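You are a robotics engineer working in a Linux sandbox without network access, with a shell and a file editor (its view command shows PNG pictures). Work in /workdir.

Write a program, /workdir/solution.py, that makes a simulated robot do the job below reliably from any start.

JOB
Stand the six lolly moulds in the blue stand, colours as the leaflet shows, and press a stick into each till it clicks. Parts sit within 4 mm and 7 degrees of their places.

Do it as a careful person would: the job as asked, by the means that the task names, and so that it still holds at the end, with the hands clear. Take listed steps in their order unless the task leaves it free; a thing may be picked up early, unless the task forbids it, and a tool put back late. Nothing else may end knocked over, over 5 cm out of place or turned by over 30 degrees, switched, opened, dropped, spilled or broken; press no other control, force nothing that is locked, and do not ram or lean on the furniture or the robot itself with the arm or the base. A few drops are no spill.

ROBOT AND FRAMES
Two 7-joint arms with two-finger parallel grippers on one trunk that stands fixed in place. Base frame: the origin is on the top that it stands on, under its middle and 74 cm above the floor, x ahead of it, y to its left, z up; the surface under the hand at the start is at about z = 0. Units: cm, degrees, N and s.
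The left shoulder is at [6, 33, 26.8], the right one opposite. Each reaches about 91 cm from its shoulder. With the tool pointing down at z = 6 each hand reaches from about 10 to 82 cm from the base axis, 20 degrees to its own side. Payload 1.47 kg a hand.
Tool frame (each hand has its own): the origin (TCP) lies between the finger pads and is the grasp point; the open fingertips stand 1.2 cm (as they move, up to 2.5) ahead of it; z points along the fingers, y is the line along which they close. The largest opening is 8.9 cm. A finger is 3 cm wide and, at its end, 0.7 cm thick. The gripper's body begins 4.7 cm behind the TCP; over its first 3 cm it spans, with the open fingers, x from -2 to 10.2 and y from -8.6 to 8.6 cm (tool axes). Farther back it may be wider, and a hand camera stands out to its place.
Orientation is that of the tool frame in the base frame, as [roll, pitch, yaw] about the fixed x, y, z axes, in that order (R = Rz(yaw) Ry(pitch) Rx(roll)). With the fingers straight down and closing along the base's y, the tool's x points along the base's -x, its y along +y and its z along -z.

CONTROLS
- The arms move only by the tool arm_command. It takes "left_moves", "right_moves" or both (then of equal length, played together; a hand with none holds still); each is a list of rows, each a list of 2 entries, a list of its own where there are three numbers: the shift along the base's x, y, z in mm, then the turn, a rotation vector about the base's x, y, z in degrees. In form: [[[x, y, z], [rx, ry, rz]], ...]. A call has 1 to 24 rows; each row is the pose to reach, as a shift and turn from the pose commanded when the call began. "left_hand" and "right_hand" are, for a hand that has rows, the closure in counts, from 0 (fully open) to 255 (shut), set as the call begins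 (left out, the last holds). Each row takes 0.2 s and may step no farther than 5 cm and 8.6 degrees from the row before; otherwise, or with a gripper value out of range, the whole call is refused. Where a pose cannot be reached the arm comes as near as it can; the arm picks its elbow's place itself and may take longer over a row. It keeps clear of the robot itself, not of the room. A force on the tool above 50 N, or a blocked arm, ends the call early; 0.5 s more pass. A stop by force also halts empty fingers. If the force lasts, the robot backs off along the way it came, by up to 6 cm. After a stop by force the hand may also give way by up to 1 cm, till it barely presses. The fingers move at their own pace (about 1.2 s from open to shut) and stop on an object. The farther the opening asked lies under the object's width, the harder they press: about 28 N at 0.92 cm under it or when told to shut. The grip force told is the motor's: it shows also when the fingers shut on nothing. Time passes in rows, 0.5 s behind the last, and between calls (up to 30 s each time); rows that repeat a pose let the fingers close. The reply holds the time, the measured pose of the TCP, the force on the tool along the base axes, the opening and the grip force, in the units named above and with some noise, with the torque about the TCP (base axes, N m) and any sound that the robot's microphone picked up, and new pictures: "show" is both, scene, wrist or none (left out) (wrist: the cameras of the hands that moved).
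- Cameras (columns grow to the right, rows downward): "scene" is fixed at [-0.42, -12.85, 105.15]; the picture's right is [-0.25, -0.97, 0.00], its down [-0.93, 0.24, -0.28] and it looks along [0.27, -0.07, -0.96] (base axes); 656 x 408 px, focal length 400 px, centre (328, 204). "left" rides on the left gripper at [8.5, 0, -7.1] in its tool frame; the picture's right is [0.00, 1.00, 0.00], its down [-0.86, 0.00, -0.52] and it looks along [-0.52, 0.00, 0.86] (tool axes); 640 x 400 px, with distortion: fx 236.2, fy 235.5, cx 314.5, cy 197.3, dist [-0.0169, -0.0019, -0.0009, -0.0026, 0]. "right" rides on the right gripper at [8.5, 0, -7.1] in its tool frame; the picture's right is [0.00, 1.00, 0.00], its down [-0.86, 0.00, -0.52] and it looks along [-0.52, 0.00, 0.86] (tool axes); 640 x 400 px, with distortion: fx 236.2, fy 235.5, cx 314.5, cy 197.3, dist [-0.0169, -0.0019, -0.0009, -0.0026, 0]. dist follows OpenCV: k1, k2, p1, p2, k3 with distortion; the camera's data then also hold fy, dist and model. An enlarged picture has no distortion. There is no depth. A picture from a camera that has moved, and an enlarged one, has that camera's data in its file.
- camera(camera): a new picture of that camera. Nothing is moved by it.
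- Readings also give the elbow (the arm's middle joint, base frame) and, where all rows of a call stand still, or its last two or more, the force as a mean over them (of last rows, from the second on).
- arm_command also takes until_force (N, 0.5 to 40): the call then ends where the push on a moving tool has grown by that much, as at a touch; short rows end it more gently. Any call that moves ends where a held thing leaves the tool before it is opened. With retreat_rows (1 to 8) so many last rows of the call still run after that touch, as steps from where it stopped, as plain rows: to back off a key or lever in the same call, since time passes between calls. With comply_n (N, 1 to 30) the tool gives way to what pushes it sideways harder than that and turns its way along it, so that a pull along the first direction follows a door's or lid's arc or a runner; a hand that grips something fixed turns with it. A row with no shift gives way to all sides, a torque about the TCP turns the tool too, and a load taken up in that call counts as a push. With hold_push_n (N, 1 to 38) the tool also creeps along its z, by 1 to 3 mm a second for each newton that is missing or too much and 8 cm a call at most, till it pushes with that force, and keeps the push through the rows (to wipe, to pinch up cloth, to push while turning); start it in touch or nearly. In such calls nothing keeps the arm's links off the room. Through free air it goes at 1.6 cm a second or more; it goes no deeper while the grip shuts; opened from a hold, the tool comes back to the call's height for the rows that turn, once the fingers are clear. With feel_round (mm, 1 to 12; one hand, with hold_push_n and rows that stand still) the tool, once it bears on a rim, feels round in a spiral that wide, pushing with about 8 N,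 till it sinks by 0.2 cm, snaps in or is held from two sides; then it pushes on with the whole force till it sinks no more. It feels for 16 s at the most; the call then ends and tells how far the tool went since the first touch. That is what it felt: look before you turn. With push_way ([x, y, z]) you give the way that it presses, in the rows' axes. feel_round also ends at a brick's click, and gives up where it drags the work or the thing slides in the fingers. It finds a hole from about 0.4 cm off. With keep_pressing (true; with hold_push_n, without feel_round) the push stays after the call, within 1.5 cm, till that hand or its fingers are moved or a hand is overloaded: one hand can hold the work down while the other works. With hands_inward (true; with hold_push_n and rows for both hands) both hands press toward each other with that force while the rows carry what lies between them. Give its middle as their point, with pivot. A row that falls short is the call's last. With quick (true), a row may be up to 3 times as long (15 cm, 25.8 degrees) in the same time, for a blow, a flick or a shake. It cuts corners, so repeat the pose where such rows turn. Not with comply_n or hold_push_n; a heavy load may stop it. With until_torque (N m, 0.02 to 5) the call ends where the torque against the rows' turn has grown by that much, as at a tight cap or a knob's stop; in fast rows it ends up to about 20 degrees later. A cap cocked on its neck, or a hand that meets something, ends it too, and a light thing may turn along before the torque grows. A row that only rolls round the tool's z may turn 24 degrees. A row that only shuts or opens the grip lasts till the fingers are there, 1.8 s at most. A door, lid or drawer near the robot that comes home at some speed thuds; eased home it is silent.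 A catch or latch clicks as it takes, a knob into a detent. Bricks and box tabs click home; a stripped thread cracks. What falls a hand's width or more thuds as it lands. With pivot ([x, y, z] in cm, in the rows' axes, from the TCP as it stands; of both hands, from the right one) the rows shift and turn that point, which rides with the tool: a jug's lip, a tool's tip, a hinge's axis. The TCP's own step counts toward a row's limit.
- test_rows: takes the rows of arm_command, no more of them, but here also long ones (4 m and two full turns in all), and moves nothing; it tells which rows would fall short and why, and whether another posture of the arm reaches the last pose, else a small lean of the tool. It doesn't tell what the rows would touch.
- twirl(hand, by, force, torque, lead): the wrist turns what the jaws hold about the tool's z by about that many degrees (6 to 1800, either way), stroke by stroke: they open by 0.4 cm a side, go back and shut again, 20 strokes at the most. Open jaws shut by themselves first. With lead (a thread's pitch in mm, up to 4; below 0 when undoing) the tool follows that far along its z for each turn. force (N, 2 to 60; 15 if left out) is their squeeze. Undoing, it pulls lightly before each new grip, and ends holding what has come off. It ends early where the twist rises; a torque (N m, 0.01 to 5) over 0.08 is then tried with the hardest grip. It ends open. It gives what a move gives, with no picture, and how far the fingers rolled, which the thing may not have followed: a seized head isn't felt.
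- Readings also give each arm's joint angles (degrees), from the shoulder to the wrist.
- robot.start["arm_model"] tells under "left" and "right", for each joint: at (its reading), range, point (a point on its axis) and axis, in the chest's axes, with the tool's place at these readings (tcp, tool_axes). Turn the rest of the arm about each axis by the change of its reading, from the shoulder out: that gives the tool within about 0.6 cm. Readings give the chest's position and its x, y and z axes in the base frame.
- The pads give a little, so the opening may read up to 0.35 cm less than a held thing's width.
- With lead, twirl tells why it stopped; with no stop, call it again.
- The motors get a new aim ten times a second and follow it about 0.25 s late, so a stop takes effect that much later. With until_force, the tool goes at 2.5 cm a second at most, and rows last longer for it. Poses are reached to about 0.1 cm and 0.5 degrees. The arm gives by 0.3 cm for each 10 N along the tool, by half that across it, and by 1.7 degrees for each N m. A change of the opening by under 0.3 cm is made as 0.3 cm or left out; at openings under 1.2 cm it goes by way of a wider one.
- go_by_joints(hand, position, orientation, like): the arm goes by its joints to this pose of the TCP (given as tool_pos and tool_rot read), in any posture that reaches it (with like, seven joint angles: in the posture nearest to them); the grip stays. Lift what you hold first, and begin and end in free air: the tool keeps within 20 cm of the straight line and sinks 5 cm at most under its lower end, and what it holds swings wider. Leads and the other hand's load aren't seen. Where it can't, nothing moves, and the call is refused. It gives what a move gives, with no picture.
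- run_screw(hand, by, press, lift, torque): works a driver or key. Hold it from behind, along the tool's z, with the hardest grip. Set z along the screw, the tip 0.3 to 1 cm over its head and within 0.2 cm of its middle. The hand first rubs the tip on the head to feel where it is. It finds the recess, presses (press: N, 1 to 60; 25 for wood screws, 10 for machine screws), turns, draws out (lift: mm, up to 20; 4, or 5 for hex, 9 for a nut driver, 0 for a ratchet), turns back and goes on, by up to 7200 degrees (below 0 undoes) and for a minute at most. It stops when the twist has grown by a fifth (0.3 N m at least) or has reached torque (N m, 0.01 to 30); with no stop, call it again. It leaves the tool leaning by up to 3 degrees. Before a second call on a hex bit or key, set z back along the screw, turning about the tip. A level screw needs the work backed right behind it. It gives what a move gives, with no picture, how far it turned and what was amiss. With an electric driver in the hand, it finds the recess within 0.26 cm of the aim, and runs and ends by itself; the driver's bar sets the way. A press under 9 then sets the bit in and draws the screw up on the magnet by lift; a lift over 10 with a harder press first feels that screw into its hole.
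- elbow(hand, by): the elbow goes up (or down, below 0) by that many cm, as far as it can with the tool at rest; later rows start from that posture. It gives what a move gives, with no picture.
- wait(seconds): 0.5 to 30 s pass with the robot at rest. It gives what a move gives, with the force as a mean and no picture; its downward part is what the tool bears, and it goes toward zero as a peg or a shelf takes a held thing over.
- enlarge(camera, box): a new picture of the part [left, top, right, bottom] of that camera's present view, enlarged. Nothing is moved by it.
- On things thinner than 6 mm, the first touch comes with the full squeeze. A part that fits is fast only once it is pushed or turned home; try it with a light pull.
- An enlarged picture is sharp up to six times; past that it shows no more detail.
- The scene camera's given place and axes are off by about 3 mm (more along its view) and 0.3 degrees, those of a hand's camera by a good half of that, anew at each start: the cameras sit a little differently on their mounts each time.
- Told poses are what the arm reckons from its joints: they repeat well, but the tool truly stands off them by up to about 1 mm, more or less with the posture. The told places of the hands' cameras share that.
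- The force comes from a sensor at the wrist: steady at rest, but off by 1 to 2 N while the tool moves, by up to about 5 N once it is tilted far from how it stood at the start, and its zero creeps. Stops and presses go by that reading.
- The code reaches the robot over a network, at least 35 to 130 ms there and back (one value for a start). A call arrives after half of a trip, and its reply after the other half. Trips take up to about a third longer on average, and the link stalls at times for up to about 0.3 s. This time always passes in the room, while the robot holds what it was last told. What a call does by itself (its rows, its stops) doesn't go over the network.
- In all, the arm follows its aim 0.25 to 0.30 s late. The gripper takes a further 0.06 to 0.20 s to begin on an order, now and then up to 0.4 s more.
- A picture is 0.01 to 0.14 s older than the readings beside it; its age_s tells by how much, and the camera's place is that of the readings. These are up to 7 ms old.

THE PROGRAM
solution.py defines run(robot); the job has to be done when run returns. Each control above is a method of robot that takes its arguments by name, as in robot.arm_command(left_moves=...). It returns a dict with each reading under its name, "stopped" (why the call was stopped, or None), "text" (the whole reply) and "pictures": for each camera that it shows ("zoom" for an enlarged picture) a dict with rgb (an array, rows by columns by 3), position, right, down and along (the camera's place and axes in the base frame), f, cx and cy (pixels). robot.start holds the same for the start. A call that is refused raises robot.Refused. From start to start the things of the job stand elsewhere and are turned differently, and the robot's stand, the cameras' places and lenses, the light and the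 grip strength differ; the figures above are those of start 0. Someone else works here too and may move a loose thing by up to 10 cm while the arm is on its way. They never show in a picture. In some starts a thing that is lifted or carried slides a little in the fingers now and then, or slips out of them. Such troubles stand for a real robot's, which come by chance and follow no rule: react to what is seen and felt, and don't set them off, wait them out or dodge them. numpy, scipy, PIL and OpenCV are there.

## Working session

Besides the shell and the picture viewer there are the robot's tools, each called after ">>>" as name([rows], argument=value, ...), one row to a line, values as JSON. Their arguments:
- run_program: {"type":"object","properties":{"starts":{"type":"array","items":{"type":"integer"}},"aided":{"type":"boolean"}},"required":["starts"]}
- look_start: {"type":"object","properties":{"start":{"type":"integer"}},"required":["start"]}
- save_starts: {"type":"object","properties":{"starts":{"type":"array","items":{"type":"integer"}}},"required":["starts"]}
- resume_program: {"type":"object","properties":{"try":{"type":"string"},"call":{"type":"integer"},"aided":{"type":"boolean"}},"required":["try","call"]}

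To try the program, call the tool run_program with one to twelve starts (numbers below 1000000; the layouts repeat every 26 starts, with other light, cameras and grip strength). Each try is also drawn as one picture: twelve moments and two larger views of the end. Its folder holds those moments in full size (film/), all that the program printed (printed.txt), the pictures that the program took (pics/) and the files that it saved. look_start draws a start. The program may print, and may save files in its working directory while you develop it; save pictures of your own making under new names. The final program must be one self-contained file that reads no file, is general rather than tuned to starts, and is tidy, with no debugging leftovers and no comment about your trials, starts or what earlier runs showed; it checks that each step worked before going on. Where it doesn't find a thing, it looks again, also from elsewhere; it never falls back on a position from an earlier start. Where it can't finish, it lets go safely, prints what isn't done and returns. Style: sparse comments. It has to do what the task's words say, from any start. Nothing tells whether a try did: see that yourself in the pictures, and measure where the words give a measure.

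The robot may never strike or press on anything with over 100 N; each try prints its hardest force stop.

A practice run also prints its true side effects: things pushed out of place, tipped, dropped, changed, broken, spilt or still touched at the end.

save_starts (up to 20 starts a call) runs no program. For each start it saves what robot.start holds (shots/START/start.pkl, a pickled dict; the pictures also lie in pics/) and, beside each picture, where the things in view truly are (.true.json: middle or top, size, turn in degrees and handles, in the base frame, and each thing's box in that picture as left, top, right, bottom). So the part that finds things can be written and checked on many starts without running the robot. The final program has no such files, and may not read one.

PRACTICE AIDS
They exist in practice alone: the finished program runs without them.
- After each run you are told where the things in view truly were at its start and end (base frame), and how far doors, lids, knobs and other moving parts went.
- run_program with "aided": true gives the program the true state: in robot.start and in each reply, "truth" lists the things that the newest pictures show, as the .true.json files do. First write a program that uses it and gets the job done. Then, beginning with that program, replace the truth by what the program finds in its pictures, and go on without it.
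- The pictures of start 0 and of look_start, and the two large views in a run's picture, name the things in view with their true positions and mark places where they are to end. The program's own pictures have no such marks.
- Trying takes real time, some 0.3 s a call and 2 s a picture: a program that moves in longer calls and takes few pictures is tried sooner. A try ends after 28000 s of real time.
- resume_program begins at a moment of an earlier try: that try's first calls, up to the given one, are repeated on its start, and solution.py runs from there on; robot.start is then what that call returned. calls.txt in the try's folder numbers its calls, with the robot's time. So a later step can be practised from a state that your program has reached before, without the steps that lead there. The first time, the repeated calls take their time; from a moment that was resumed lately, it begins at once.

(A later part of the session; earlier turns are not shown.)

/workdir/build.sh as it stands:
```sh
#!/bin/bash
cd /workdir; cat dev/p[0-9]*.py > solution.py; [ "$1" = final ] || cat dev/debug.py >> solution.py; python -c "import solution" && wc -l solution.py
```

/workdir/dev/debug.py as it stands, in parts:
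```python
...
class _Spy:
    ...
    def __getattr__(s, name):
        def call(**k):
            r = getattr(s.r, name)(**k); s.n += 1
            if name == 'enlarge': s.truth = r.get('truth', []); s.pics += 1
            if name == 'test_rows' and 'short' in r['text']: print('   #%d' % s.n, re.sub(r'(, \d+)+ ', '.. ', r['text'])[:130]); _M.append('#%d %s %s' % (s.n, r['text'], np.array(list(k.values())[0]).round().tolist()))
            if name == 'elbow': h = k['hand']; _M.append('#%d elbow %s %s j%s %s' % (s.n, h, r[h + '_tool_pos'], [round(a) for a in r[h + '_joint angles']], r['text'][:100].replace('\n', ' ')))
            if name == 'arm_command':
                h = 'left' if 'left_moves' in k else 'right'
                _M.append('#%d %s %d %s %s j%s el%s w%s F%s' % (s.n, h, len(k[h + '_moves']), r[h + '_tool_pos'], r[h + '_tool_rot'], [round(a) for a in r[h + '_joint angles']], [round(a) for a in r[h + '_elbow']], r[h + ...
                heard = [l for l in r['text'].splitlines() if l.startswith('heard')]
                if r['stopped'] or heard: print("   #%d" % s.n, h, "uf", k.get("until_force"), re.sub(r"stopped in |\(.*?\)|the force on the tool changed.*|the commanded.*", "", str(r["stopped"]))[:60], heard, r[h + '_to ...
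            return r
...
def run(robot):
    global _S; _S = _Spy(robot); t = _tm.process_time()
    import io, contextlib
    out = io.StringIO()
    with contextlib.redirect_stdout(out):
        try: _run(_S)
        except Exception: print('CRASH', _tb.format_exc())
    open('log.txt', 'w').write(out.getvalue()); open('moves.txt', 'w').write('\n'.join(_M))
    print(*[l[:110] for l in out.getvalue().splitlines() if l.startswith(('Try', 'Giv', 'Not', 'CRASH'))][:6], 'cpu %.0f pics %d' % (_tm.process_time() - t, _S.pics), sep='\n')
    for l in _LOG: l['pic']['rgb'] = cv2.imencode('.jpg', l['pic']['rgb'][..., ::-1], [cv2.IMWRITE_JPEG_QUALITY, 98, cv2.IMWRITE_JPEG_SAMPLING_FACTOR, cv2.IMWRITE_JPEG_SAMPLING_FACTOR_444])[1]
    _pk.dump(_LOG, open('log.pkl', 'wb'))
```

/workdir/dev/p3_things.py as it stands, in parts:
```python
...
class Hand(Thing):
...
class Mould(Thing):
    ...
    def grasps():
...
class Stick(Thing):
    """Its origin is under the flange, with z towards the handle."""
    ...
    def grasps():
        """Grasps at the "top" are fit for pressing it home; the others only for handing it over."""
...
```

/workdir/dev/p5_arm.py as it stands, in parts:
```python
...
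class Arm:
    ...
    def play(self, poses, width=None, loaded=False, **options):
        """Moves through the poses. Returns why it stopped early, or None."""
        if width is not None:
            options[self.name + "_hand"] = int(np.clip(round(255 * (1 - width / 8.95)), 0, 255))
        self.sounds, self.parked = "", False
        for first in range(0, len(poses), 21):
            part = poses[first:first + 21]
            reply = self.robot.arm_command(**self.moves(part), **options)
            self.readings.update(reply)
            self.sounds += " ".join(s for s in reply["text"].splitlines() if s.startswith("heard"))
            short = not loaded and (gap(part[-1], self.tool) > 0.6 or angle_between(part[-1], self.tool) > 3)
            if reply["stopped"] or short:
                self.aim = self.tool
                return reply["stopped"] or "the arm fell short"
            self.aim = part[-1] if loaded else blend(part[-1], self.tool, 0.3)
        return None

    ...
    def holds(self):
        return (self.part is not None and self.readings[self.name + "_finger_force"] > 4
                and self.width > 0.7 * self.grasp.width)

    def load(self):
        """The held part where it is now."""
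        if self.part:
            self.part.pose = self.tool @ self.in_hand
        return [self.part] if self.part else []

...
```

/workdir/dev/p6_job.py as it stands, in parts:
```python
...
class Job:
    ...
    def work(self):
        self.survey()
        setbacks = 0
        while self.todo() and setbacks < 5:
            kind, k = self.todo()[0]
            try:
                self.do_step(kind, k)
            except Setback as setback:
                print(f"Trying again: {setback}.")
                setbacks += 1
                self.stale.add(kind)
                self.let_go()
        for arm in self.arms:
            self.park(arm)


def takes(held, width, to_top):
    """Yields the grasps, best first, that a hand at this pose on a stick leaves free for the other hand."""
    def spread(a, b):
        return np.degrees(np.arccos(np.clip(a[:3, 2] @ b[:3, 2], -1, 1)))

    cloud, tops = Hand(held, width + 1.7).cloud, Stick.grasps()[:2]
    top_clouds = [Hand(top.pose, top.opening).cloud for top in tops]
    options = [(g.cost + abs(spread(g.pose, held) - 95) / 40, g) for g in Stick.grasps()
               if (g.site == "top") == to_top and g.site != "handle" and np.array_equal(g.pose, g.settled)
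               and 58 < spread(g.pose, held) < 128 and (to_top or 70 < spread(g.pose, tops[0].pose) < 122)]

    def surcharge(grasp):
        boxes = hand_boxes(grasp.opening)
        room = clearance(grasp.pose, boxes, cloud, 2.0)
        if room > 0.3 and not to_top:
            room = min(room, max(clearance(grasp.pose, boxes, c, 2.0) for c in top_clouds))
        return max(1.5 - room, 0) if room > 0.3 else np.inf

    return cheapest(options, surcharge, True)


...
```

```bash
cd /workdir; sed -n '/done mould 5/,$p' runs/015_start1/log.txt | cut -c1-170 | grep -v "fall short" | grep -v "^     (" | grep -v -E " stand True| aim | uf (4|12) " | sed -E 's/ St0\.[0-9]+( St0\.[0-9]+)+/ St../'| cut -c1-150; grep -c "fall short" runs/015_start1/log.txt; grep elbow runs/015_start1/moves.txt | head -5 | cut -c1-200
```

```text
#153 ======== done mould 5 clock 271.0
#157 follow stick True (30.92 -56.49 6.84 y90 t1.5) err [ 0.12 -0.01 -0.01] t1.5 sup 17.6 left 0.0 St..
#160 closed right top 1.2 open 2.8 cost 0.00 room 1.00 w 1.21 (30.92 -56.41 10.01 y-90 t178.8) j [-32, -12, -10, 153, -5, 38, 51]
#165 held right top d [ 0.03  0.02 -0.04] [ 0.2 -1.5 -0.2] err [-0.05 -0.01  0.05] t0.6 1 St0.63
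#171 ======== done stick 0 clock 308.5
#174 follow stick True (41.92 -45.30 2.34 y-164 t104.4) err [ 0.06  0.01 -0.05] t-0.6 sup 20.2 left 0.0 St..
#177 closed right flange 5.0 open 6.7 cost 0.85 room 0.86 w 4.99 (41.58 -44.26 4.08 y-74 t179.4) j [-22, 3, 4, 149, 0, 26, 55]
   #181 right uf None row 3 : the held thing left the tool;  [] [29.52, -1.77, 12.69] [0.1, -0.3, -0.3] w 3.6
Trying again: stopped in row 3 (right hand): the held thing left the tool; the commanded pose is now the measured one.
#196 found stick [ 10.02  48.82 -79.97 -34.12] 
#211 found stick [ 18.36  42.36 -12.23  11.77] 
#215 follow stick True (33.31 12.37 1.87 y-73 t108.8) err [-0.02  0.01  0.05] t-0.2 sup 20.6 left 0.0 St0.59
#218 closed right blade 1.15 open 2.8 cost 0.80 room 0.90 w 1.15 (36.73 13.39 3.82 y17 t176.1) j [40, 31, 18, 109, -20, 40, 55]
#225 held right blade d [-0.1   0.2  -0.04] [0.2 0.4 3.6] err [-0.13  0.15  0.04] t-2.0 31 St..
#228 closed left flange 3.7 open 5.4 cost 0.70 room 1.00 w 3.75 (30.56 1.55 14.45 y-13 t133.1) j [58, -15, -18, 156, 77, 33, -43]
#238 held left flange d [0.27 0.08 0.02] [1.3 2.4 0.7] err [0.03 0.19 0.01] t-1.3 1 St0.64
#247 held left flange d [ 0.31  0.12 -0.02] [1.4 2.2 0.2] err [ 0.08  0.25 -0.03] t-1.4 1 St0.69
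#255 held left flange d [ 0.34  0.13 -0.02] [1.3 2.2 0.2] err [ 0.09  0.28 -0.07] t-1.2 1 St0.66
#262 held left flange d [ 0.37  0.11 -0.04] [1.2 2.3 0.4] err [ 0.11  0.35 -0.06] t-1.1 1 St0.67
#269 held left flange d [ 0.36  0.09 -0.04] [1.2 2.3 0.5] err [ 0.1   0.34 -0.07] t-1.5 1 St0.69
#277 held left flange d [0.34 0.12 0.  ] [1.2 2.2 0.2] err [ 0.07  0.33 -0.08] t-1.7 1 St0.67
Trying again: the stick does not come to sit well in the hand.
   #283 left uf 3 row 15 :  [] [14.0, -10.05, 4.61] [0.3, -0.6, 1.1] w 3.72
#305 found stick [ 10.    48.79 -79.97 -34.16] 
#323 found stick [  1.57  25.57 -22.13   1.87] 
#327 follow stick True (11.05 -9.93 2.35 y-180 t108.7) err [-0.05  0.07 -0.18] t-3.3 sup 15.7 left 0.0 St0.66
#330 closed right blade 0.3 open 2.0 cost 0.00 room 1.00 w 0.31 (14.94 -9.94 5.03 y0 t168.8) j [44, -18, 21, 168, 28, 37, 40]
#337 held right blade d [-0.31 -0.23 -0.21] [-2.4  2.9 -1.5] err [-0.06  0.09  0.07] t1.5 1 St0.38
#340 closed left flange 5.0 open 6.7 cost 0.40 room 1.00 w 4.99 (30.12 1.83 13.36 y-23 t132.4) j [30, -15, 11, 158, 93, 34, -70]
#350 held left flange d [ 0.2  -0.    0.01] [ 1.2 -2.3  2.4] err [0.01 0.08 0.04] t-0.3 1 St0.73
#353 closed right top 1.2 open 2.8 cost 0.00 room 1.00 w 1.21 (31.83 -1.46 14.37 y-2 t137.2) j [50, -14, -6, 156, 81, 25, -25]
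#360 held right top d [ 0.07 -0.03  0.02] [-0.1 -1.5  0.3] err [-0.09 -0.02 -0.04] t-0.3 1 St0.57
#366 ======== done stick 1 clock 669.0
#369 follow stick True (29.81 -67.81 2.32 y13 t108.1) err [ 0.12 -0.03 -0.01] t0.1 sup 18.1 left 0.0 St..
#372 closed right flange 5.0 open 6.7 cost 0.40 room 0.46 w 4.99 (29.83 -68.04 4.06 y-76 t176.9) j [-27, 14, -28, 135, 15, 34, 8]
#379 held right flange d [0.11 0.   0.22] [ 0.1 -1.9 -1.4] err [-0.04  0.09  0.05] t-1.0 1 St0.53
#382 closed left blade 0.3 open 2.0 cost 0.18 room 1.00 w 0.31 (29.86 1.32 14.99 y13 t139.7) j [48, -18, -1, 158, 74, 25, -1]
   #388 left uf None row 17 : the held thing left the tool;  ['heard: thud'] [31.44, 4.07, 12.48] [0.1, -1.0, 0.2] w 0.0
Trying again: stopped in row 17 (left hand): the held thing left the tool; the commanded pose is now the measured one.
#407 found stick [  9.99  48.81 -76.22 -34.14] 
#422 found stick [ 20.15  44.15 -13.45  10.55] 
#459 found stick [  0.4  28.  -19.6   7.4] 
#476 found stick [ 10.   49.  -77.2 -33.4] 
#480 follow stick True (12.76 -5.96 1.75 y-113 t108.1) err [-0.1   0.12 -0.08] t-0.9 sup 21.4 left 0.0 St0.62
#483 closed right flange 5.0 open 6.7 cost 0.40 room 0.98 w 4.99 (12.47 -5.85 3.51 y-23 t177.0) j [15, -26, 74, 164, 45, 32, 69]
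#491 held right flange d [-0.18  0.01  0.02] [-0.3  1.  -1.5] err [-0.17  0.06 -0.06] t1.1 1 St0.50
#494 closed left blade 0.3 open 2.0 cost 0.18 room 1.00 w 0.31 (33.85 1.46 15.23 y-9 t138.8) j [33, -13, 7, 152, 75, 31, -35]
#503 held left blade d [0.4  0.11 0.03] [ 0.1 -3.7  0.5] err [0.1  0.09 0.08] t-1.7 1 St0.62
#506 closed right top 1.2 open 2.8 cost 0.00 room 1.00 w 1.21 (32.05 -3.68 15.86 y-89 t123.6) j [22, -17, 7, 159, 91, 47, 45]
#514 held right top d [0.13 0.02 0.05] [-0.2 -2.4 -0. ] err [-0.06 -0.05 -0.01] t0.3 1 St0.60
#520 ======== done stick 2 clock 954.3
#523 follow stick True (22.05 -46.13 1.87 y-116 t109.3) err [-0.03  0.02  0.05] t0.3 sup 18.4 left 0.0 St..
#526 closed right blade 1.15 open 2.8 cost 0.99 room 0.98 w 1.21 (26.40 -48.21 4.92 y-26 t169.5) j [-11, -13, -25, 162, -12, 40, 0]
#536 held right blade d [-0.95  0.04  0.11] [0.3 3.7 0.1] err [-0.08 -0.16 -0.28] t-0.5 1 St0.61
#539 closed left flange 5.0 open 6.7 cost 0.64 room 1.00 w 4.99 (30.59 1.54 10.78 y-60 t121.0) j [70, 1, -43, 151, 86, 57, -121]
#552 held left flange d [ 0.21 -0.01 -0.4 ] [0.6 1.  1.7] err [ 0.03  0.17 -0.04] t-0.1 1 St0.72
#555 closed right top 1.2 open 2.8 cost 0.00 room 1.00 w 1.21 (31.88 -1.38 13.87 y-2 t119.1) j [33, -9, 0, 158, 103, 47, -56]
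#563 held right top d [ 0.12 -0.   -0.08] [-0.1 -2.  -0.3] err [-0.11 -0.01 -0.01] t0.7 1 St0.64
#569 ======== done stick 3 clock 1050.0
#572 follow stick True (36.92 -64.20 2.33 y-49 t107.5) err [ 0.03 -0.06 -0.02] t-1.5 sup 21.8 left 0.0 St..
#575 closed right flange 5.0 open 6.7 cost 0.40 room 0.28 w 4.99 (36.70 -64.37 4.03 y41 t177.5) j [-14, 16, -31, 135, 20, 32, -103]
#582 held right flange d [-0.25  0.01 -0.01] [-0.6  1.7 -2. ] err [-0.22  0.03 -0.04] t2.0 1 St0.52
#589 held right flange d [-0.28  0.    0.05] [-1.3  1.4 -3.1] err [-0.24  0.03 -0.11] t2.2 1 St0.51
#592 closed left blade 0.3 open 2.0 cost 0.75 room 1.00 w 0.31 (33.43 1.79 15.30 y-10 t138.0) j [40, -14, 0, 153, 74, 31, -37]
#601 held left blade d [0.63 0.03 0.04] [-0.2 -5.  -0.2] err [0.   0.1  0.01] t-1.1 1 St0.62
#604 closed right top 1.2 open 2.8 cost 0.00 room 1.00 w 1.21 (32.14 -3.72 15.27 y-90 t125.0) j [5, -17, 24, 158, 91, 51, 47]
#613 held right top d [ 0.03 -0.02  0.01] [-0.3 -1.3 -0.1] err [ 0.02 -0.04  0.02] t0.2 1 St0.60
#619 ======== done stick 4 clock 1148.9
#622 follow stick True (34.19 -48.55 2.35 y45 t109.7) err [0.03 0.01 0.04] t0.7 sup 18.9 left 0.0 St..
#625 closed right flange 5.0 open 6.7 cost 0.85 room 0.20 w 4.99 (35.05 -49.44 4.01 y-45 t175.4) j [-31, 0, 1, 152, 2, 31, 12]
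#632 held right flange d [-0.13  0.01 -0.07] [-0.2  1.6  0.9] err [-0.05  0.04  0.09] t-0.5 1 St0.57
#635 closed left blade 0.3 open 2.0 cost 0.18 room 1.00 w 0.31 (29.41 1.80 15.18 y8 t137.7) j [50, -19, -5, 159, 74, 28, -7]
   #642 left uf None row 16 : the held thing left the tool;  ['heard: thud'] [31.24, 4.04, 12.36] [-1.1, -1.1, 0.2] w 0.0
Trying again: stopped in row 16 (left hand): the held thing left the tool; the commanded pose is now the measured one.
#660 found stick [ 20.14  44.14 -13.48  10.52] 
#663 follow stick True (21.37 -12.32 1.79 y59 t87.8) err [ 0.14  0.01 -0.04] t-1.2 sup 21.9 left 0.0 St0.54
#666 closed right flange 5.0 open 6.7 cost 0.40 room 0.54 w 4.99 (21.04 -12.16 3.51 y149 t162.7) j [29, -16, 37, 170, -16, 25, -68]
#674 held right flange d [-0.29  0.04  0.63] [ 0.   5.2 -1.2] err [-0.22  0.02 -0.15] t0.9 1 St0.53
Trying again: no way to hand the stick over was found.
   #680 right uf 3 row 15 :  [] [13.95, 10.01, 4.22] [-1.1, -0.9, 0.0] w 4.99
Not done: the stick in the front row, right.
6
#7 elbow left [27.22, 11.79, 39.98] j[33, -43, 9, 127, 4, 84, 10] clock: 13.3 left_tool_pos: [27.22, 11.79, 39.98] left_tool_rot: [-179.8, -11.9, -30.2] left_contact_
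#23 elbow right [38.77, -10.02, 38.99] j[24, -50, 13, 153, 2, 27, 10] clock: 33.7 left_tool_pos: [25.32, 27.84, 40.02] left_tool_rot: [179.9, 0.1, -15.2] left_contact_for
#27 elbow right [34.32, -4.69, 39.01] j[42, -24, 6, 118, -7, 75, 39] clock: 39.3 left_tool_pos: [25.32, 27.84, 40.01] left_tool_rot: [179.9, 0.1, -15.2] left_contact_for
#43 elbow right [33.32, -48.75, 29.38] j[-3, -36, -16, 138, -19, 77, -93] clock: 65.8 left_tool_pos: [25.33, 27.85, 40.02] left_tool_rot: [179.9, 0.1, -15.2] left_contact_for
#83 elbow right [35.43, -6.62, 20.15] j[8, -15, 32, 135, 9, 58, 75] clock: 138.1 left_tool_pos: [25.33, 27.84, 40.02] left_tool_rot: [179.9, 0.1, -15.2] left_contact_fo
```

```bash
cd /workdir && python - <<'E'
s=open('dev/p6_job.py').read()
s=s.replace("    cloud, tops = Hand(held, width + 1.7).cloud, Stick.grasps()[:2]","    cloud, tops = np.vstack([Hand(held, w).cloud for w in (width, width + 1.7)]), Stick.grasps()[:2]")
s=s.replace("setbacks < 5","setbacks < 8")
s=s.replace('''print(f"Trying again: {setback}.")''','''print(f"Trying again: {setback}.")''')
open('dev/p6_job.py','w').write(s)
s=open('dev/p5_arm.py').read()
s=s.replace('''                return reply["stopped"] or "the arm fell short"''','''                lost = self.part and not self.holds()
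                return f"the {self.part.name} left the hand" if lost else reply["stopped"] or "the arm fell short"''')
open('dev/p5_arm.py','w').write(s)
s=open('dev/debug.py').read()
s=s.replace("l[:110] for l","l[:70] for l")
open('dev/debug.py','w').write(s)
E
cat > logv.sh <<'E'
#!/bin/bash
# brief view of a run's log: only what is out of the ordinary
for d in "$@"; do echo "== $d"; grep -E "Trying|Giving|Not done|CRASH|Error|False|left the tool|thud|uf (5|6) |uf None" $d/log.txt | cut -c1-150; echo "refusals $(grep -c 'fall short' $d/log.txt)"; done
E
chmod +x logv.sh; ./build.sh
```

```text
1597 solution.py
```

>>> run_program(starts=[0,2,3,4], aided=true)

```text
start 0: the program did not end by itself; ended at 24186 s after 13018 calls; force stops 0; side effects: lolly mould5 is still touched; picture: runs/016_start0/film.png
truly, at the start (base frame, cm): lolly stand middle [27.8, -29.0, 1.8], turned -90.0 degrees; carrot lolly mould middle [32.2, -3.3, 4.5], turned -91.0 degrees; mango lolly mould middle [32.0, -10.8, 4.5], turned -91.0 degrees; berry lolly mould middle [32.3, 4.2, 4.5], turned -91.0 degrees; carrot lolly mould middle [11.7, 3.8, 4.0], turned 87.0 degrees; mango lolly mould middle [10.2, -5.4, 4.0], turned -54.0 degrees; berry lolly mould middle [21.0, 6.2, 4.5], turned -42.0 degrees; lolly stick middle [29.5, -47.9, 2.6], turned -100.0 degrees; lolly stick middle [25.9, -54.6, 2.6], turned 168.0 degrees; lolly stick middle [28.0, -64.9, 6.0], turned -102.0 degrees; lolly stick middle [11.1, -51.1, 2.1], turned -93.0 degrees; lolly stick middle [19.7, -55.6, 6.0], turned -102.0 degrees; lolly stick middle [18.2, -62.9, 6.0], turned -102.0 degrees; white mould tray middle [27.2, -3.2, 0.7], turned -91.0 degrees; smoothie lollies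 leaflet middle [50.3, -26.3, 13.3], turned -90.0 degrees; white stick tray middle [24.6, -56.6, 3.1], turned -102.0 degrees
truly, at the end (base frame, cm): lolly stand middle [27.8, -29.1, 1.8], turned -90.0 degrees; carrot lolly mould middle [31.4, -21.9, 4.8], turned -90.0 degrees; mango lolly mould middle [31.4, -29.1, 4.8], turned -90.0 degrees; berry lolly mould middle [32.4, 4.3, 4.5], turned -91.0 degrees; carrot lolly mould middle [24.2, -21.9, 4.8], turned 90.0 degrees; mango lolly mould middle [26.0, -6.0, 17.1], turned 179.0 degrees; berry lolly mould middle [21.1, 6.3, 4.5], turned -42.0 degrees; lolly stick middle [29.5, -47.9, 2.6], turned -100.0 degrees; lolly stick middle [11.1, -51.1, 2.1], turned -93.0 degrees; lolly stick middle [18.2, -62.9, 6.0], turned -102.0 degrees; white mould tray middle [27.3, -3.1, 0.7], turned -91.0 degrees; smoothie lollies leaflet middle [50.3, -26.3, 13.3], turned -90.0 degrees

start 2: the program ran to its end; ended at 847 s after 485 calls; force stops 0; side effects: pressed on wally- with the arm or base; picture: runs/016_start2/film.png
truly, at the start (base frame, cm): lolly stand middle [40.6, -20.5, 1.8], turned -144.0 degrees; carrot lolly mould middle [27.7, 2.8, 4.5], turned 139.0 degrees; mango lolly mould middle [22.1, -16.2, 4.0], turned 130.0 degrees; berry lolly mould middle [19.8, 14.7, 4.5], turned -65.0 degrees; carrot lolly mould middle [15.6, 8.6, 4.5], turned -49.0 degrees; mango lolly mould middle [9.8, 2.5, 4.5], turned 66.0 degrees; berry lolly mould middle [21.3, 0.7, 4.5], turned 77.0 degrees; lolly stick middle [56.4, -27.0, 6.0], turned -45.0 degrees; lolly stick middle [57.7, -35.5, 2.6], turned -164.0 degrees; lolly stick middle [67.0, -37.6, 6.0], turned -45.0 degrees; lolly stick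 middle [41.6, -38.3, 2.1], turned -85.0 degrees; lolly stick middle [52.8, -41.3, 2.5], turned -106.0 degrees; lolly stick middle [60.0, -44.7, 6.0], turned -45.0 degrees; smoothie lollies leaflet middle [60.2, -0.9, 13.3], turned -42.0 degrees; white stick tray middle [58.2, -35.9, 3.1], turned -45.0 degrees; white mould tray middle [19.5, 4.5, 0.7], turned -45.0 degrees
truly, at the end (base frame, cm): lolly stand middle [40.7, -20.5, 1.8], turned -144.0 degrees; carrot lolly mould middle [32.7, -21.7, 4.8], turned -144.0 degrees; mango lolly mould middle [38.6, -17.6, 4.8], turned -144.0 degrees; berry lolly mould middle [44.4, -13.2, 4.8], turned -144.0 degrees; carrot lolly mould middle [37.0, -27.6, 4.8], turned -144.0 degrees; mango lolly mould middle [42.8, -23.3, 4.8], turned 36.0 degrees; berry lolly mould middle [48.5, -19.2, 4.8], turned 36.0 degrees; lolly stick middle [44.4, -13.2, 7.9], turned 36.0 degrees; lolly stick middle [57.7, -35.5, 2.6], turned -164.0 degrees; lolly stick middle [38.6, -17.6, 7.9], turned 35.0 degrees; lolly stick middle [37.0, -27.6, 7.9], turned -145.0 degrees; lolly stick middle [17.6, 14.7, 2.6], turned 162.0 degrees; lolly stick middle [32.7, -21.7, 7.9], turned 35.0 degrees; white mould tray middle [19.5, 4.5, 0.7], turned -45.0 degrees; smoothie lollies leaflet middle [60.2, -0.9, 13.3], turned -42.0 degrees
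Trying again: the fingers met something on their way to the stick.
Trying again: there is no way to put the stick in.
Trying again: no way to take the next part was found.
Trying again: there is no way to look at that place.
Trying again: there is no way to look at that place.
Trying again: there is no way to look at that place.
cpu 97 pics 64

start 3: the program ran to its end; ended at 894 s after 494 calls; force stops 0; side effects: none; picture: runs/016_start3/film.png
truly, at the start (base frame, cm): lolly stand middle [37.4, -27.5, 1.8], turned -7.0 degrees; carrot lolly mould middle [42.5, -0.1, 4.5], turned -94.0 degrees; mango lolly mould middle [41.9, -7.6, 4.5], turned -94.0 degrees; berry lolly mould middle [43.1, 7.4, 4.5], turned -94.0 degrees; carrot lolly mould middle [20.8, -8.1, 4.0], turned -83.0 degrees; mango lolly mould middle [29.3, -6.1, 4.5], turned -126.0 degrees; berry lolly mould middle [36.8, -0.6, 4.5], turned -76.0 degrees; lolly stick middle [19.6, -53.4, 2.1], turned -41.0 degrees; lolly stick middle [34.9, -58.8, 2.6], turned 9.0 degrees; lolly stick middle [34.6, -64.0, 3.8], turned 96.0 degrees; lolly stick middle [28.4, -49.9, 6.0], turned -86.0 degrees; lolly stick middle [29.0, -57.4, 6.0], turned -86.0 degrees; lolly stick middle [34.9, -47.4, 2.6], turned -83.0 degrees; white mould tray middle [37.6, 0.3, 0.7], turned -94.0 degrees; smoothie lollies leaflet middle [61.6, -31.7, 13.3], turned -92.0 degrees
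truly, at the end (base frame, cm): lolly stand middle [37.3, -27.6, 1.8], turned -7.0 degrees; carrot lolly mould middle [29.7, -30.2, 4.8], turned -7.0 degrees; mango lolly mould middle [37.8, -23.9, 4.8], turned 173.0 degrees; berry lolly mould middle [44.0, -32.0, 4.8], turned 173.0 degrees; carrot lolly mould middle [30.7, -23.1, 4.8], turned -7.0 degrees; mango lolly mould middle [36.9, -31.2, 4.8], turned 173.0 degrees; berry lolly mould middle [44.9, -24.8, 4.8], turned 173.0 degrees; lolly stick middle [36.9, -31.2, 7.9], turned -8.0 degrees; lolly stick middle [44.0, -32.0, 7.9], turned 173.0 degrees; lolly stick middle [29.7, -30.2, 7.9], turned -8.0 degrees; lolly stick middle [37.8, -23.9, 7.9], turned -8.0 degrees; lolly stick middle [30.7, -23.1, 7.9], turned -8.0 degrees; lolly stick middle [44.9, -24.8, 7.9], turned -7.0 degrees; white stick tray middle [34.0, -57.0, 3.1], turned -86.0 degrees
Trying again: the stick left the hand.
Trying again: the fingers met something on their way to the stick.
Trying again: the fingers met something on their way to the stick.
Trying again: the fingers met something on their way to the stick.
Trying again: the fingers met something on their way to the stick.
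cpu 67 pics 77

start 4: the program ran to its end; ended at 809 s after 433 calls; force stops 0; side effects: none; picture: runs/016_start4/film.png
truly, at the start (base frame, cm): lolly stand middle [32.1, -22.5, 1.8], turned -85.0 degrees; carrot lolly mould middle [36.7, 4.1, 4.5], turned 164.0 degrees; mango lolly mould middle [39.0, -4.4, 4.5], turned -92.0 degrees; berry lolly mould middle [39.0, 10.4, 4.5], turned 156.0 degrees; carrot lolly mould middle [16.6, 6.8, 4.0], turned 47.0 degrees; mango lolly mould middle [18.1, -0.7, 4.0], turned -99.0 degrees; berry lolly mould middle [27.1, -0.1, 4.5], turned 48.0 degrees; lolly stick middle [38.5, -40.6, 2.6], turned 7.0 degrees; lolly stick middle [33.8, -48.8, 2.6], turned 179.0 degrees; lolly stick middle [36.0, -59.2, 6.0], turned -92.0 degrees; lolly stick middle [18.7, -46.7, 1.8], turned 85.0 degrees; lolly stick middle [26.3, -51.4, 6.0], turned -92.0 degrees; lolly stick middle [28.7, -56.3, 2.6], turned 168.0 degrees; smoothie lollies leaflet middle [56.6, -24.9, 13.3], turned -92.0 degrees; white mould tray middle [30.8, 3.5, 0.7], turned -90.0 degrees; white stick tray middle [31.2, -51.6, 3.1], turned -92.0 degrees
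truly, at the end (base frame, cm): lolly stand middle [32.1, -22.6, 1.8], turned -85.0 degrees; carrot lolly mould middle [35.0, -15.1, 4.8], turned 96.0 degrees; mango lolly mould middle [35.8, -22.2, 4.8], turned -85.0 degrees; berry lolly mould middle [36.4, -29.4, 4.8], turned 95.0 degrees; carrot lolly mould middle [27.9, -15.8, 4.8], turned 95.0 degrees; mango lolly mould middle [28.6, -22.8, 4.8], turned -85.0 degrees; berry lolly mould middle [29.2, -30.1, 4.8], turned 95.0 degrees; lolly stick middle [36.4, -29.4, 7.9], turned 95.0 degrees; lolly stick middle [27.9, -15.8, 7.9], turned 96.0 degrees; lolly stick middle [35.0, -15.1, 7.9], turned -84.0 degrees; lolly stick middle [28.6, -22.8, 7.9], turned -86.0 degrees; lolly stick middle [35.8, -22.2, 7.9], turned -85.0 degrees; lolly stick middle [29.2, -30.1, 7.9], turned 95.0 degrees; white stick tray middle [31.3, -51.6, 3.1], turned -92.0 degrees
Trying again: no way to hand the stick over was found.
cpu 48 pics 50
```

```bash
cd /workdir; ls runs/016_start0 | head; du -sh runs/016_start0; ./logv.sh runs/016_start{2,3,4}; df -h /workdir | tail -1
```

```text
calls.txt
film
film.png
pics
printed.txt
solution.py
867M	runs/016_start0
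== runs/016_start2
   #271 left uf None row 2 : the arm was blocked ;  [] [23.58, 2.45, 13.59] [-0.5, 0.0, 0.7] w 5.4
Trying again: the fingers met something on their way to the stick.
Trying again: there is no way to put the stick in.
   #436 right uf 5 row 17 :  [] [17.96, 5.96, 13.29] [-1.0, 0.1, 0.7] w 1.2
Trying again: no way to take the next part was found.
Trying again: there is no way to look at that place.
Trying again: there is no way to look at that place.
Trying again: there is no way to look at that place.
Trying again: there is no way to look at that place.
Trying again: there is no way to look at that place.
Not done: the stick in the front row, middle.
Not done: the stick in the front row, right.
refusals 18
== runs/016_start3
   #289 right uf None row 14 : the held thing left the tool;  ['heard: thud'] [43.87, -34.12, 25.64] [0.0, -0.1, 0.0] w 0.0
Trying again: the stick left the hand.
   #371 right uf 6 row 16 :  [] [47.94, -37.1, 5.33] [0.6, -0.4, 0.5] w 3.88
Trying again: the fingers met something on their way to the stick.
   #391 right uf 6 row 15 :  [] [48.05, -36.55, 5.97] [0.4, -0.5, 0.2] w 3.85
Trying again: the fingers met something on their way to the stick.
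   #411 right uf 6 row 16 :  [] [47.98, -37.05, 5.32] [1.0, -0.2, 0.7] w 3.85
Trying again: the fingers met something on their way to the stick.
   #431 right uf 6 row 15 :  [] [48.08, -36.57, 5.94] [0.5, -0.3, 0.1] w 3.88
Trying again: the fingers met something on their way to the stick.
refusals 6
== runs/016_start4
Trying again: no way to hand the stick over was found.
refusals 24
/dev/vda        252G  3.3G   78G   4% /
```

View /workdir/runs/016_start2/film.png

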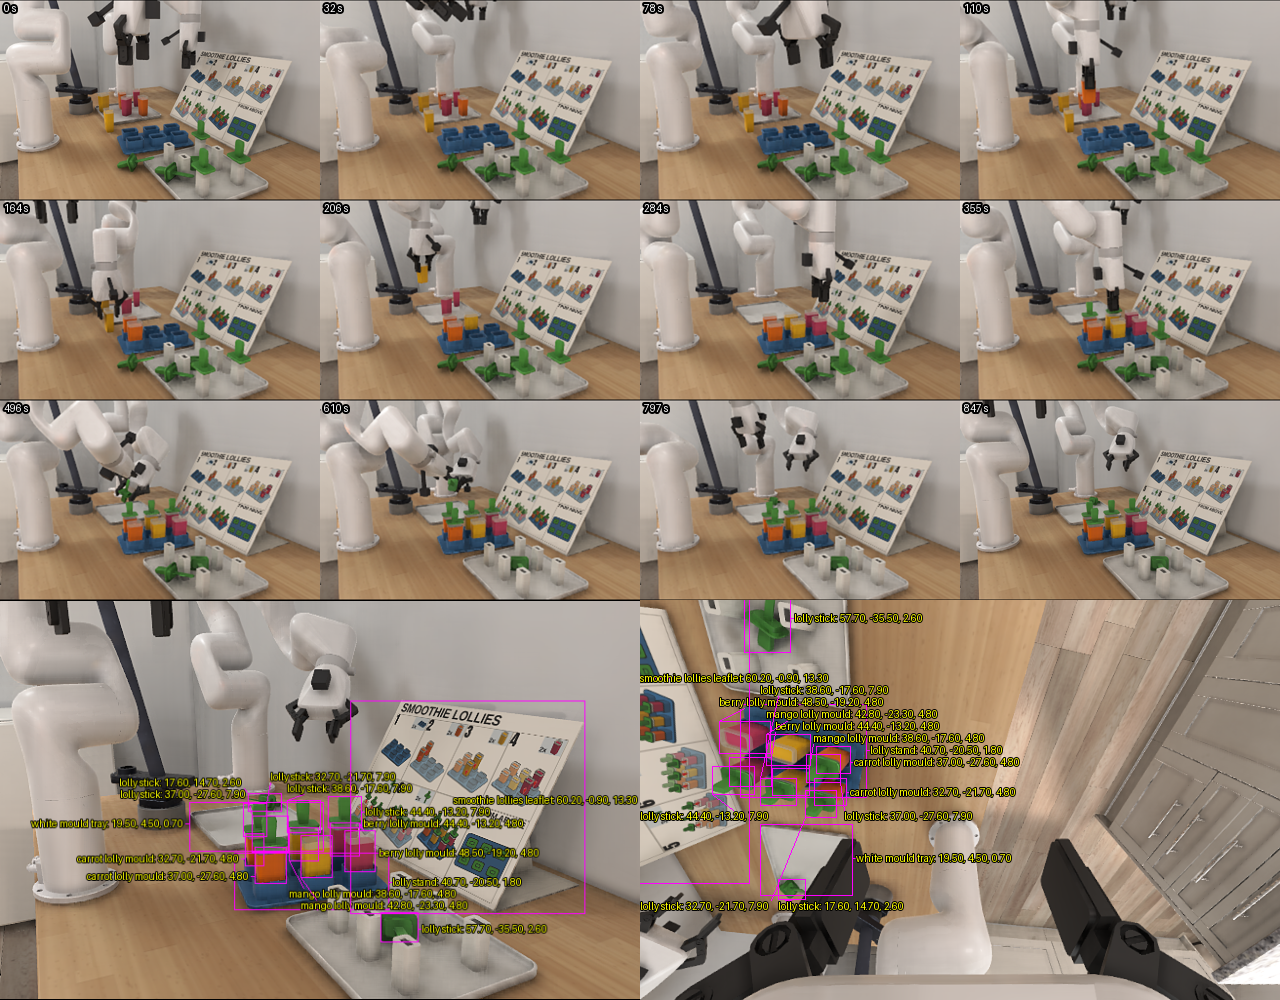

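```bash
cd /workdir && rm -rf runs/016_start0/pics runs/012_start1/pics; python - <<'E'
s=open('dev/debug.py').read()
s=s.replace("            r = getattr(s.r, name)(**k); s.n += 1","            if s.n > 1100: raise RuntimeError('too many calls')\n            r = getattr(s.r, name)(**k); s.n += 1")
open('dev/debug.py','w').write(s)
E
grep -E "^#(26[0-9]|27[0-9]) " runs/016_start2/moves.txt | grep left | cut -c1-140; echo; grep -E "^#4[2-9][0-9] " runs/016_start2/moves.txt | sed -E 's/(, [0-9]+)+ \(/.. (/; s/\[\[\[.*//' | cut -c1-150 | head -24; echo; grep "fall short" runs/016_start4/moves.txt | sed -E 's/(, [0-9]+)+ \(/.. (/; s/\[\[\[.*//; s/hand would fall short//; s/\(1 is at the shoulder\)//' | cut -c1-120 | awk 'NR%3==1'
python - <<'E'
import json,glob,numpy as np
for n in range(26):
    T={}
    for f in glob.glob(f'shots/{n}/pics/*.true.json'):
        d=json.load(open(f)); d=d['things'] if isinstance(d,dict) and 'things' in d else d
        for t in d: T[t['name']]=t
    if n==0: print(T.get('lolly stand'))
    t=T.get('lolly stand')
    if not t: print(n,'-'); continue
    c=np.array(t['centre'][:2]); a=np.radians(t.get('yaw',t.get('turn',0))); R=np.array([[np.cos(a),-np.sin(a)],[np.sin(a),np.cos(a)]])
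    P=[c+R@(x,y) for x in(-7.2,0,7.2) for y in(3.6,-3.6)]
    p=min(P,key=lambda p:np.hypot(*(p-(6,-33)))); print(n,c.round(),'%.0f r%.0f l%.0f'%(np.degrees(a),np.hypot(*(p-(6,-33))),np.hypot(*(p-(6,33)))),end=' | ')
E
```

```text
#261 elbow left [23.63, 1.74, 13.45] j[47, -25, 7, 167, 98, 29, -63] clock: 453.7 left_tool_pos: [23.63, 1.74, 13.45] left_tool_rot: [136.5,
#263 left 1 [23.26, 1.98, 13.47] [135.3, -21.5, -20.0] j[47, -26, 7, 168, 101, 29, -65] el[0, 39, 55] w3.68 F[-0.5, -0.1, 0.3]
#270 left 1 [23.26, 1.99, 13.44] [134.9, -21.7, -19.9] j[47, -26, 7, 168, 101, 30, -66] el[0, 39, 55] w5.36 F[-0.8, 0.1, 0.5]
#271 left 5 [23.58, 2.45, 13.59] [135.9, -22.0, -20.0] j[106, -39, -50, 164, 105, -3, -83] el[14, 47, 52] w5.4 F[-0.5, 0.0, 0.7]
#272 elbow left [23.58, 2.47, 13.57] j[72, -28, -17, 168, 98, 18, -67] clock: 470.3 left_tool_pos: [23.58, 2.47, 13.57] left_tool_rot: [136.
#276 left 21 [24.75, 2.32, 19.09] [-178.9, 57.6, 79.8] j[49, -30, -13, 165, 76, 46, 57] el[0, 42, 55] w6.68 F[-0.6, -0.1, 0.0]
#277 left 8 [25.56, 1.84, 15.14] [-140.6, 53.5, 123.7] j[49, -16, -17, 163, 88, 52, 63] el[5, 37, 56] w6.68 F[-0.6, -0.2, 0.6]
#279 left 4 [26.74, 1.35, 16.8] [-148.1, 44.5, 109.1] j[48, -15, -14, 154, 67, 53, 80] el[5, 36, 56] w6.68 F[-0.7, -0.1, 0.3]

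#420 right 5 [33.85, -8.58, 21.3] [-135.1, 0.0, -0.2] j[40, -31, -15, 158, 51, 43, -11] el[-1, -41, 55] w2.0 F[0.2, -0.1, 0.7]
#422 right 16 [30.52, -50.16, 39.02] [-179.8, -0.1, -35.1] j[-4, -36, -20, 120, -12, 94, 14] el[-7, -34, 53] w2.0 F[-0.4, 0.1, 0.6]
#424 left 21 [32.0, 1.69, 20.01] [176.5, 45.2, 85.1] j[40, -23, -1, 155, 67, 36, 73] el[1, 37, 56] w5.01 F[-0.1, -0.2, 0.4]
#425 left 3 [32.04, 1.72, 13.47] [179.8, 44.8, 89.8] j[43, -12, -2, 155, 83, 32, 58] el[5, 34, 57] w5.01 F[-0.2, -0.2, 0.4]
#427 right 17 [31.94, -8.01, 20.73] [-134.5, -0.4, 0.4] j[38, -33, -12, 161, 54, 42, -12] el[-2, -41, 54] w2.79 F[0.1, -0.4, 0.8]
#429 right 2 [31.5, -7.8, 20.45] [-134.1, -1.3, -1.7] j[39, -35, -10, 163, 57, 39, -12] el[-3, -42, 54] w2.79 F[0.1, -0.3, 0.6]
#430 right 18 [31.92, -1.37, 14.16] [-134.1, -1.3, -1.6] j[52, -14, -9, 156, 86, 28, -33] el[5, -35, 56] w2.79 F[-0.1, -0.6, 1.4]
#431 right 1 [31.92, -1.38, 14.18] [-134.1, -1.3, -1.7] j[52, -14, -9, 156, 86, 28, -33] el[5, -35, 56] w1.2 F[0.4, -3.0, 1.6]
#432 left 1 [32.04, 1.65, 13.5] [179.8, 44.8, 89.7] j[43, -12, -2, 155, 83, 32, 58] el[5, 34, 57] w6.68 F[0.1, -0.5, 0.5]
#433 left 5 [32.09, 8.74, 20.66] [179.7, 44.8, 89.7] j[33, -33, -8, 161, 55, 45, 77] el[-3, 40, 54] w6.68 F[-0.1, -0.2, 0.6]
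#435 right 12 [18.07, 6.02, 22.15] [179.9, 0.2, 0.3] j[42, -12, 28, 130, 7, 62, 67] el[3, -32, 56] w1.2 F[-0.4, 0.3, 0.5]
#436 right 19 [17.96, 5.96, 13.29] [-179.8, -0.4, -0.1] j[42, -5, 31, 138, 3, 45, 71] el[6, -30, 56] w1.2 F[-1.0, 0.1, 0.7]
#437 right 1 [17.97, 5.97, 13.31] [-179.9, -0.2, -0.1] j[42, -5, 31, 138, 3, 46, 71] el[6, -30, 56] w2.79 F[-2.0, -0.3, 1.0]
#438 right 6 [17.96, 5.97, 25.33] [-179.9, 0.1, -0.1] j[42, -15, 28, 126, 8, 67, 67] el[2, -33, 56] w2.79 F[-0.4, -0.2, 0.6]
#439 elbow right [17.96, 5.99, 25.29] j[42, -15, 28, 126, 8, 67, 67] clock: 755.8 left_tool_pos: [32.09, 8.77, 20.49] left_tool_rot: [179.8, 44.8, 89.
#441 right 21 [51.61, -35.03, 29.25] [179.8, 9.1, -114.3] j[-1, -7, -5, 114, 9, 70, 105] el[8, -34, 56] w8.88 F[-0.5, -0.1, 0.4]
#442 right 2 [54.63, -39.13, 29.38] [179.8, 9.0, -121.8] j[-3, 0, -8, 108, 9, 70, 108] el[11, -34, 56] w8.88 F[-0.2, 0.2, 0.7]
#445 right 21 [51.58, -34.65, 29.27] [-177.5, -15.9, -9.1] j[6, -16, -8, 128, -2, 52, 8] el[3, -34, 56] w8.88 F[-0.5, -0.2, 0.1]
#446 right 2 [51.38, -34.39, 29.16] [-179.8, -16.7, -1.7] j[7, -17, -8, 129, -3, 51, 2] el[2, -34, 56] w8.88 F[-0.7, 0.2, 0.4]
#449 right 5 [62.8, -34.74, 29.44] [179.9, 9.0, -1.9] j[4, 28, -8, 67, 3, 94, -2] el[24, -33, 50] w8.88 F[-0.5, 0.1, 0.6]
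#452 right 21 [55.46, -30.17, 29.48] [179.6, 8.0, 110.8] j[2, 1, 4, 105, -8, 71, -102] el[12, -32, 56] w8.88 F[-0.3, 0.1, 0.3]
#453 right 2 [54.88, -29.84, 29.38] [179.8, 9.4, 118.4] j[3, -1, 5, 108, -9, 69, -108] el[11, -32, 56] w8.88 F[-0.3, 0.3, 0.2]
#456 right 19 [12.28, 1.5, 32.9] [-179.8, 9.1, -141.9] j[48, -35, 26, 130, 10, 74, -149] el[-4, -41, 53] w8.88 F[-0.1, 0.0, 0.5]
#458 elbow right [12.35, 1.53, 32.93] j[59, -33, 19, 130, 5, 74, -144] clock: 788.3 left_tool_pos: [32.08, 8.77, 20.5] left_tool_rot: [179.8, 44.8, 89

#163 right : row 15.. (row 15: the arm would meet the robot's body; short by 0.7 cm and 67.0 degrees; another posture of
#167 right : row 15.. (row 15: the arm would meet the robot's body; short by 0.7 cm and 68.0 degrees; another posture of
#171 right : row 15.. (row 15: the arm would meet the robot's body; short by 0.3 cm and 37.0 degrees; another posture of
#175 right : row 15.. (row 15: the arm would meet the robot's body; short by 0.3 cm and 39.0 degrees; another posture of
#342 right : row 19.. (row 19: joint 2, 7 at its end ; short by 0.5 cm and 78.0 degrees; another posture of the arm reac
#345 right : row 19.. (row 19: joint 2, 7 at its end ; short by 0.5 cm and 75.0 degrees; another posture of the arm reac
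#348 right : row 19.. (row 19: joint 2, 7 at its end ; short by 0.4 cm and 79.0 degrees; another posture of the arm reac
#351 right : row 19.. (row 19: joint 2, 7 at its end ; short by 0.5 cm and 76.0 degrees; another posture of the arm reac
{'name': 'lolly stand', 'centre': [27.8, -29.0, 1.8], 'size': [22.4, 14.0, 3.6], 'yaw': -90.0, 'tilt': 0, 'foot_top_z': [0.0, 3.6], 'box': [1, -22, 214, 92]}
0 [ 28. -29.] -90 r18 l72 | 1 [ 35. -30.] 28 r21 l67 | 2 [ 41. -20.] -144 r29 l61 | 3 [ 37. -28.] -7 r24 l68 | 4 [ 32. -22.] -85 r23 l67 | 5 [ 37. -29.] -90 r27 l74 | 6 [ 37. -30.] -91 r27 l69 | 7 [ 35. -28.] -85 r26 l66 | 8 [ 30. -29.] -94 r20 l72 | 9 [ 40. -30.] -94 r31 l76 | 10 [ 38. -28.] 92 r29 l74 | 11 [ 35. -31.] 6 r22 l65 | 12 [ 36. -28.] -13 r22 l67 | 13 [31. -2.] -9 r34 l41 | 14 [ 25. -29.] -85 r16 l64 | 15 [ 39. -29.] 84 r29 l74 | 16 [ 34. -28.] 153 r21 l64 | 17 [ 34. -32.] -20 r20 l69 | 18 [ 36. -28.] -92 r27 l74 | 19 [ 39. -29.] -78 r30 l69 | 20 [ 39. -28.] -92 r30 l74 | 21 [ 38. -19.] -83 r30 l67 | 22 [ 38. -29.] -90 r28 l75 | 23 [ 34. -28.] 13 r22 l62 | 24 [ 36. -29.] -126 r23 l69 | 25 [ 38. -29.] -87 r28 l68 | 
```

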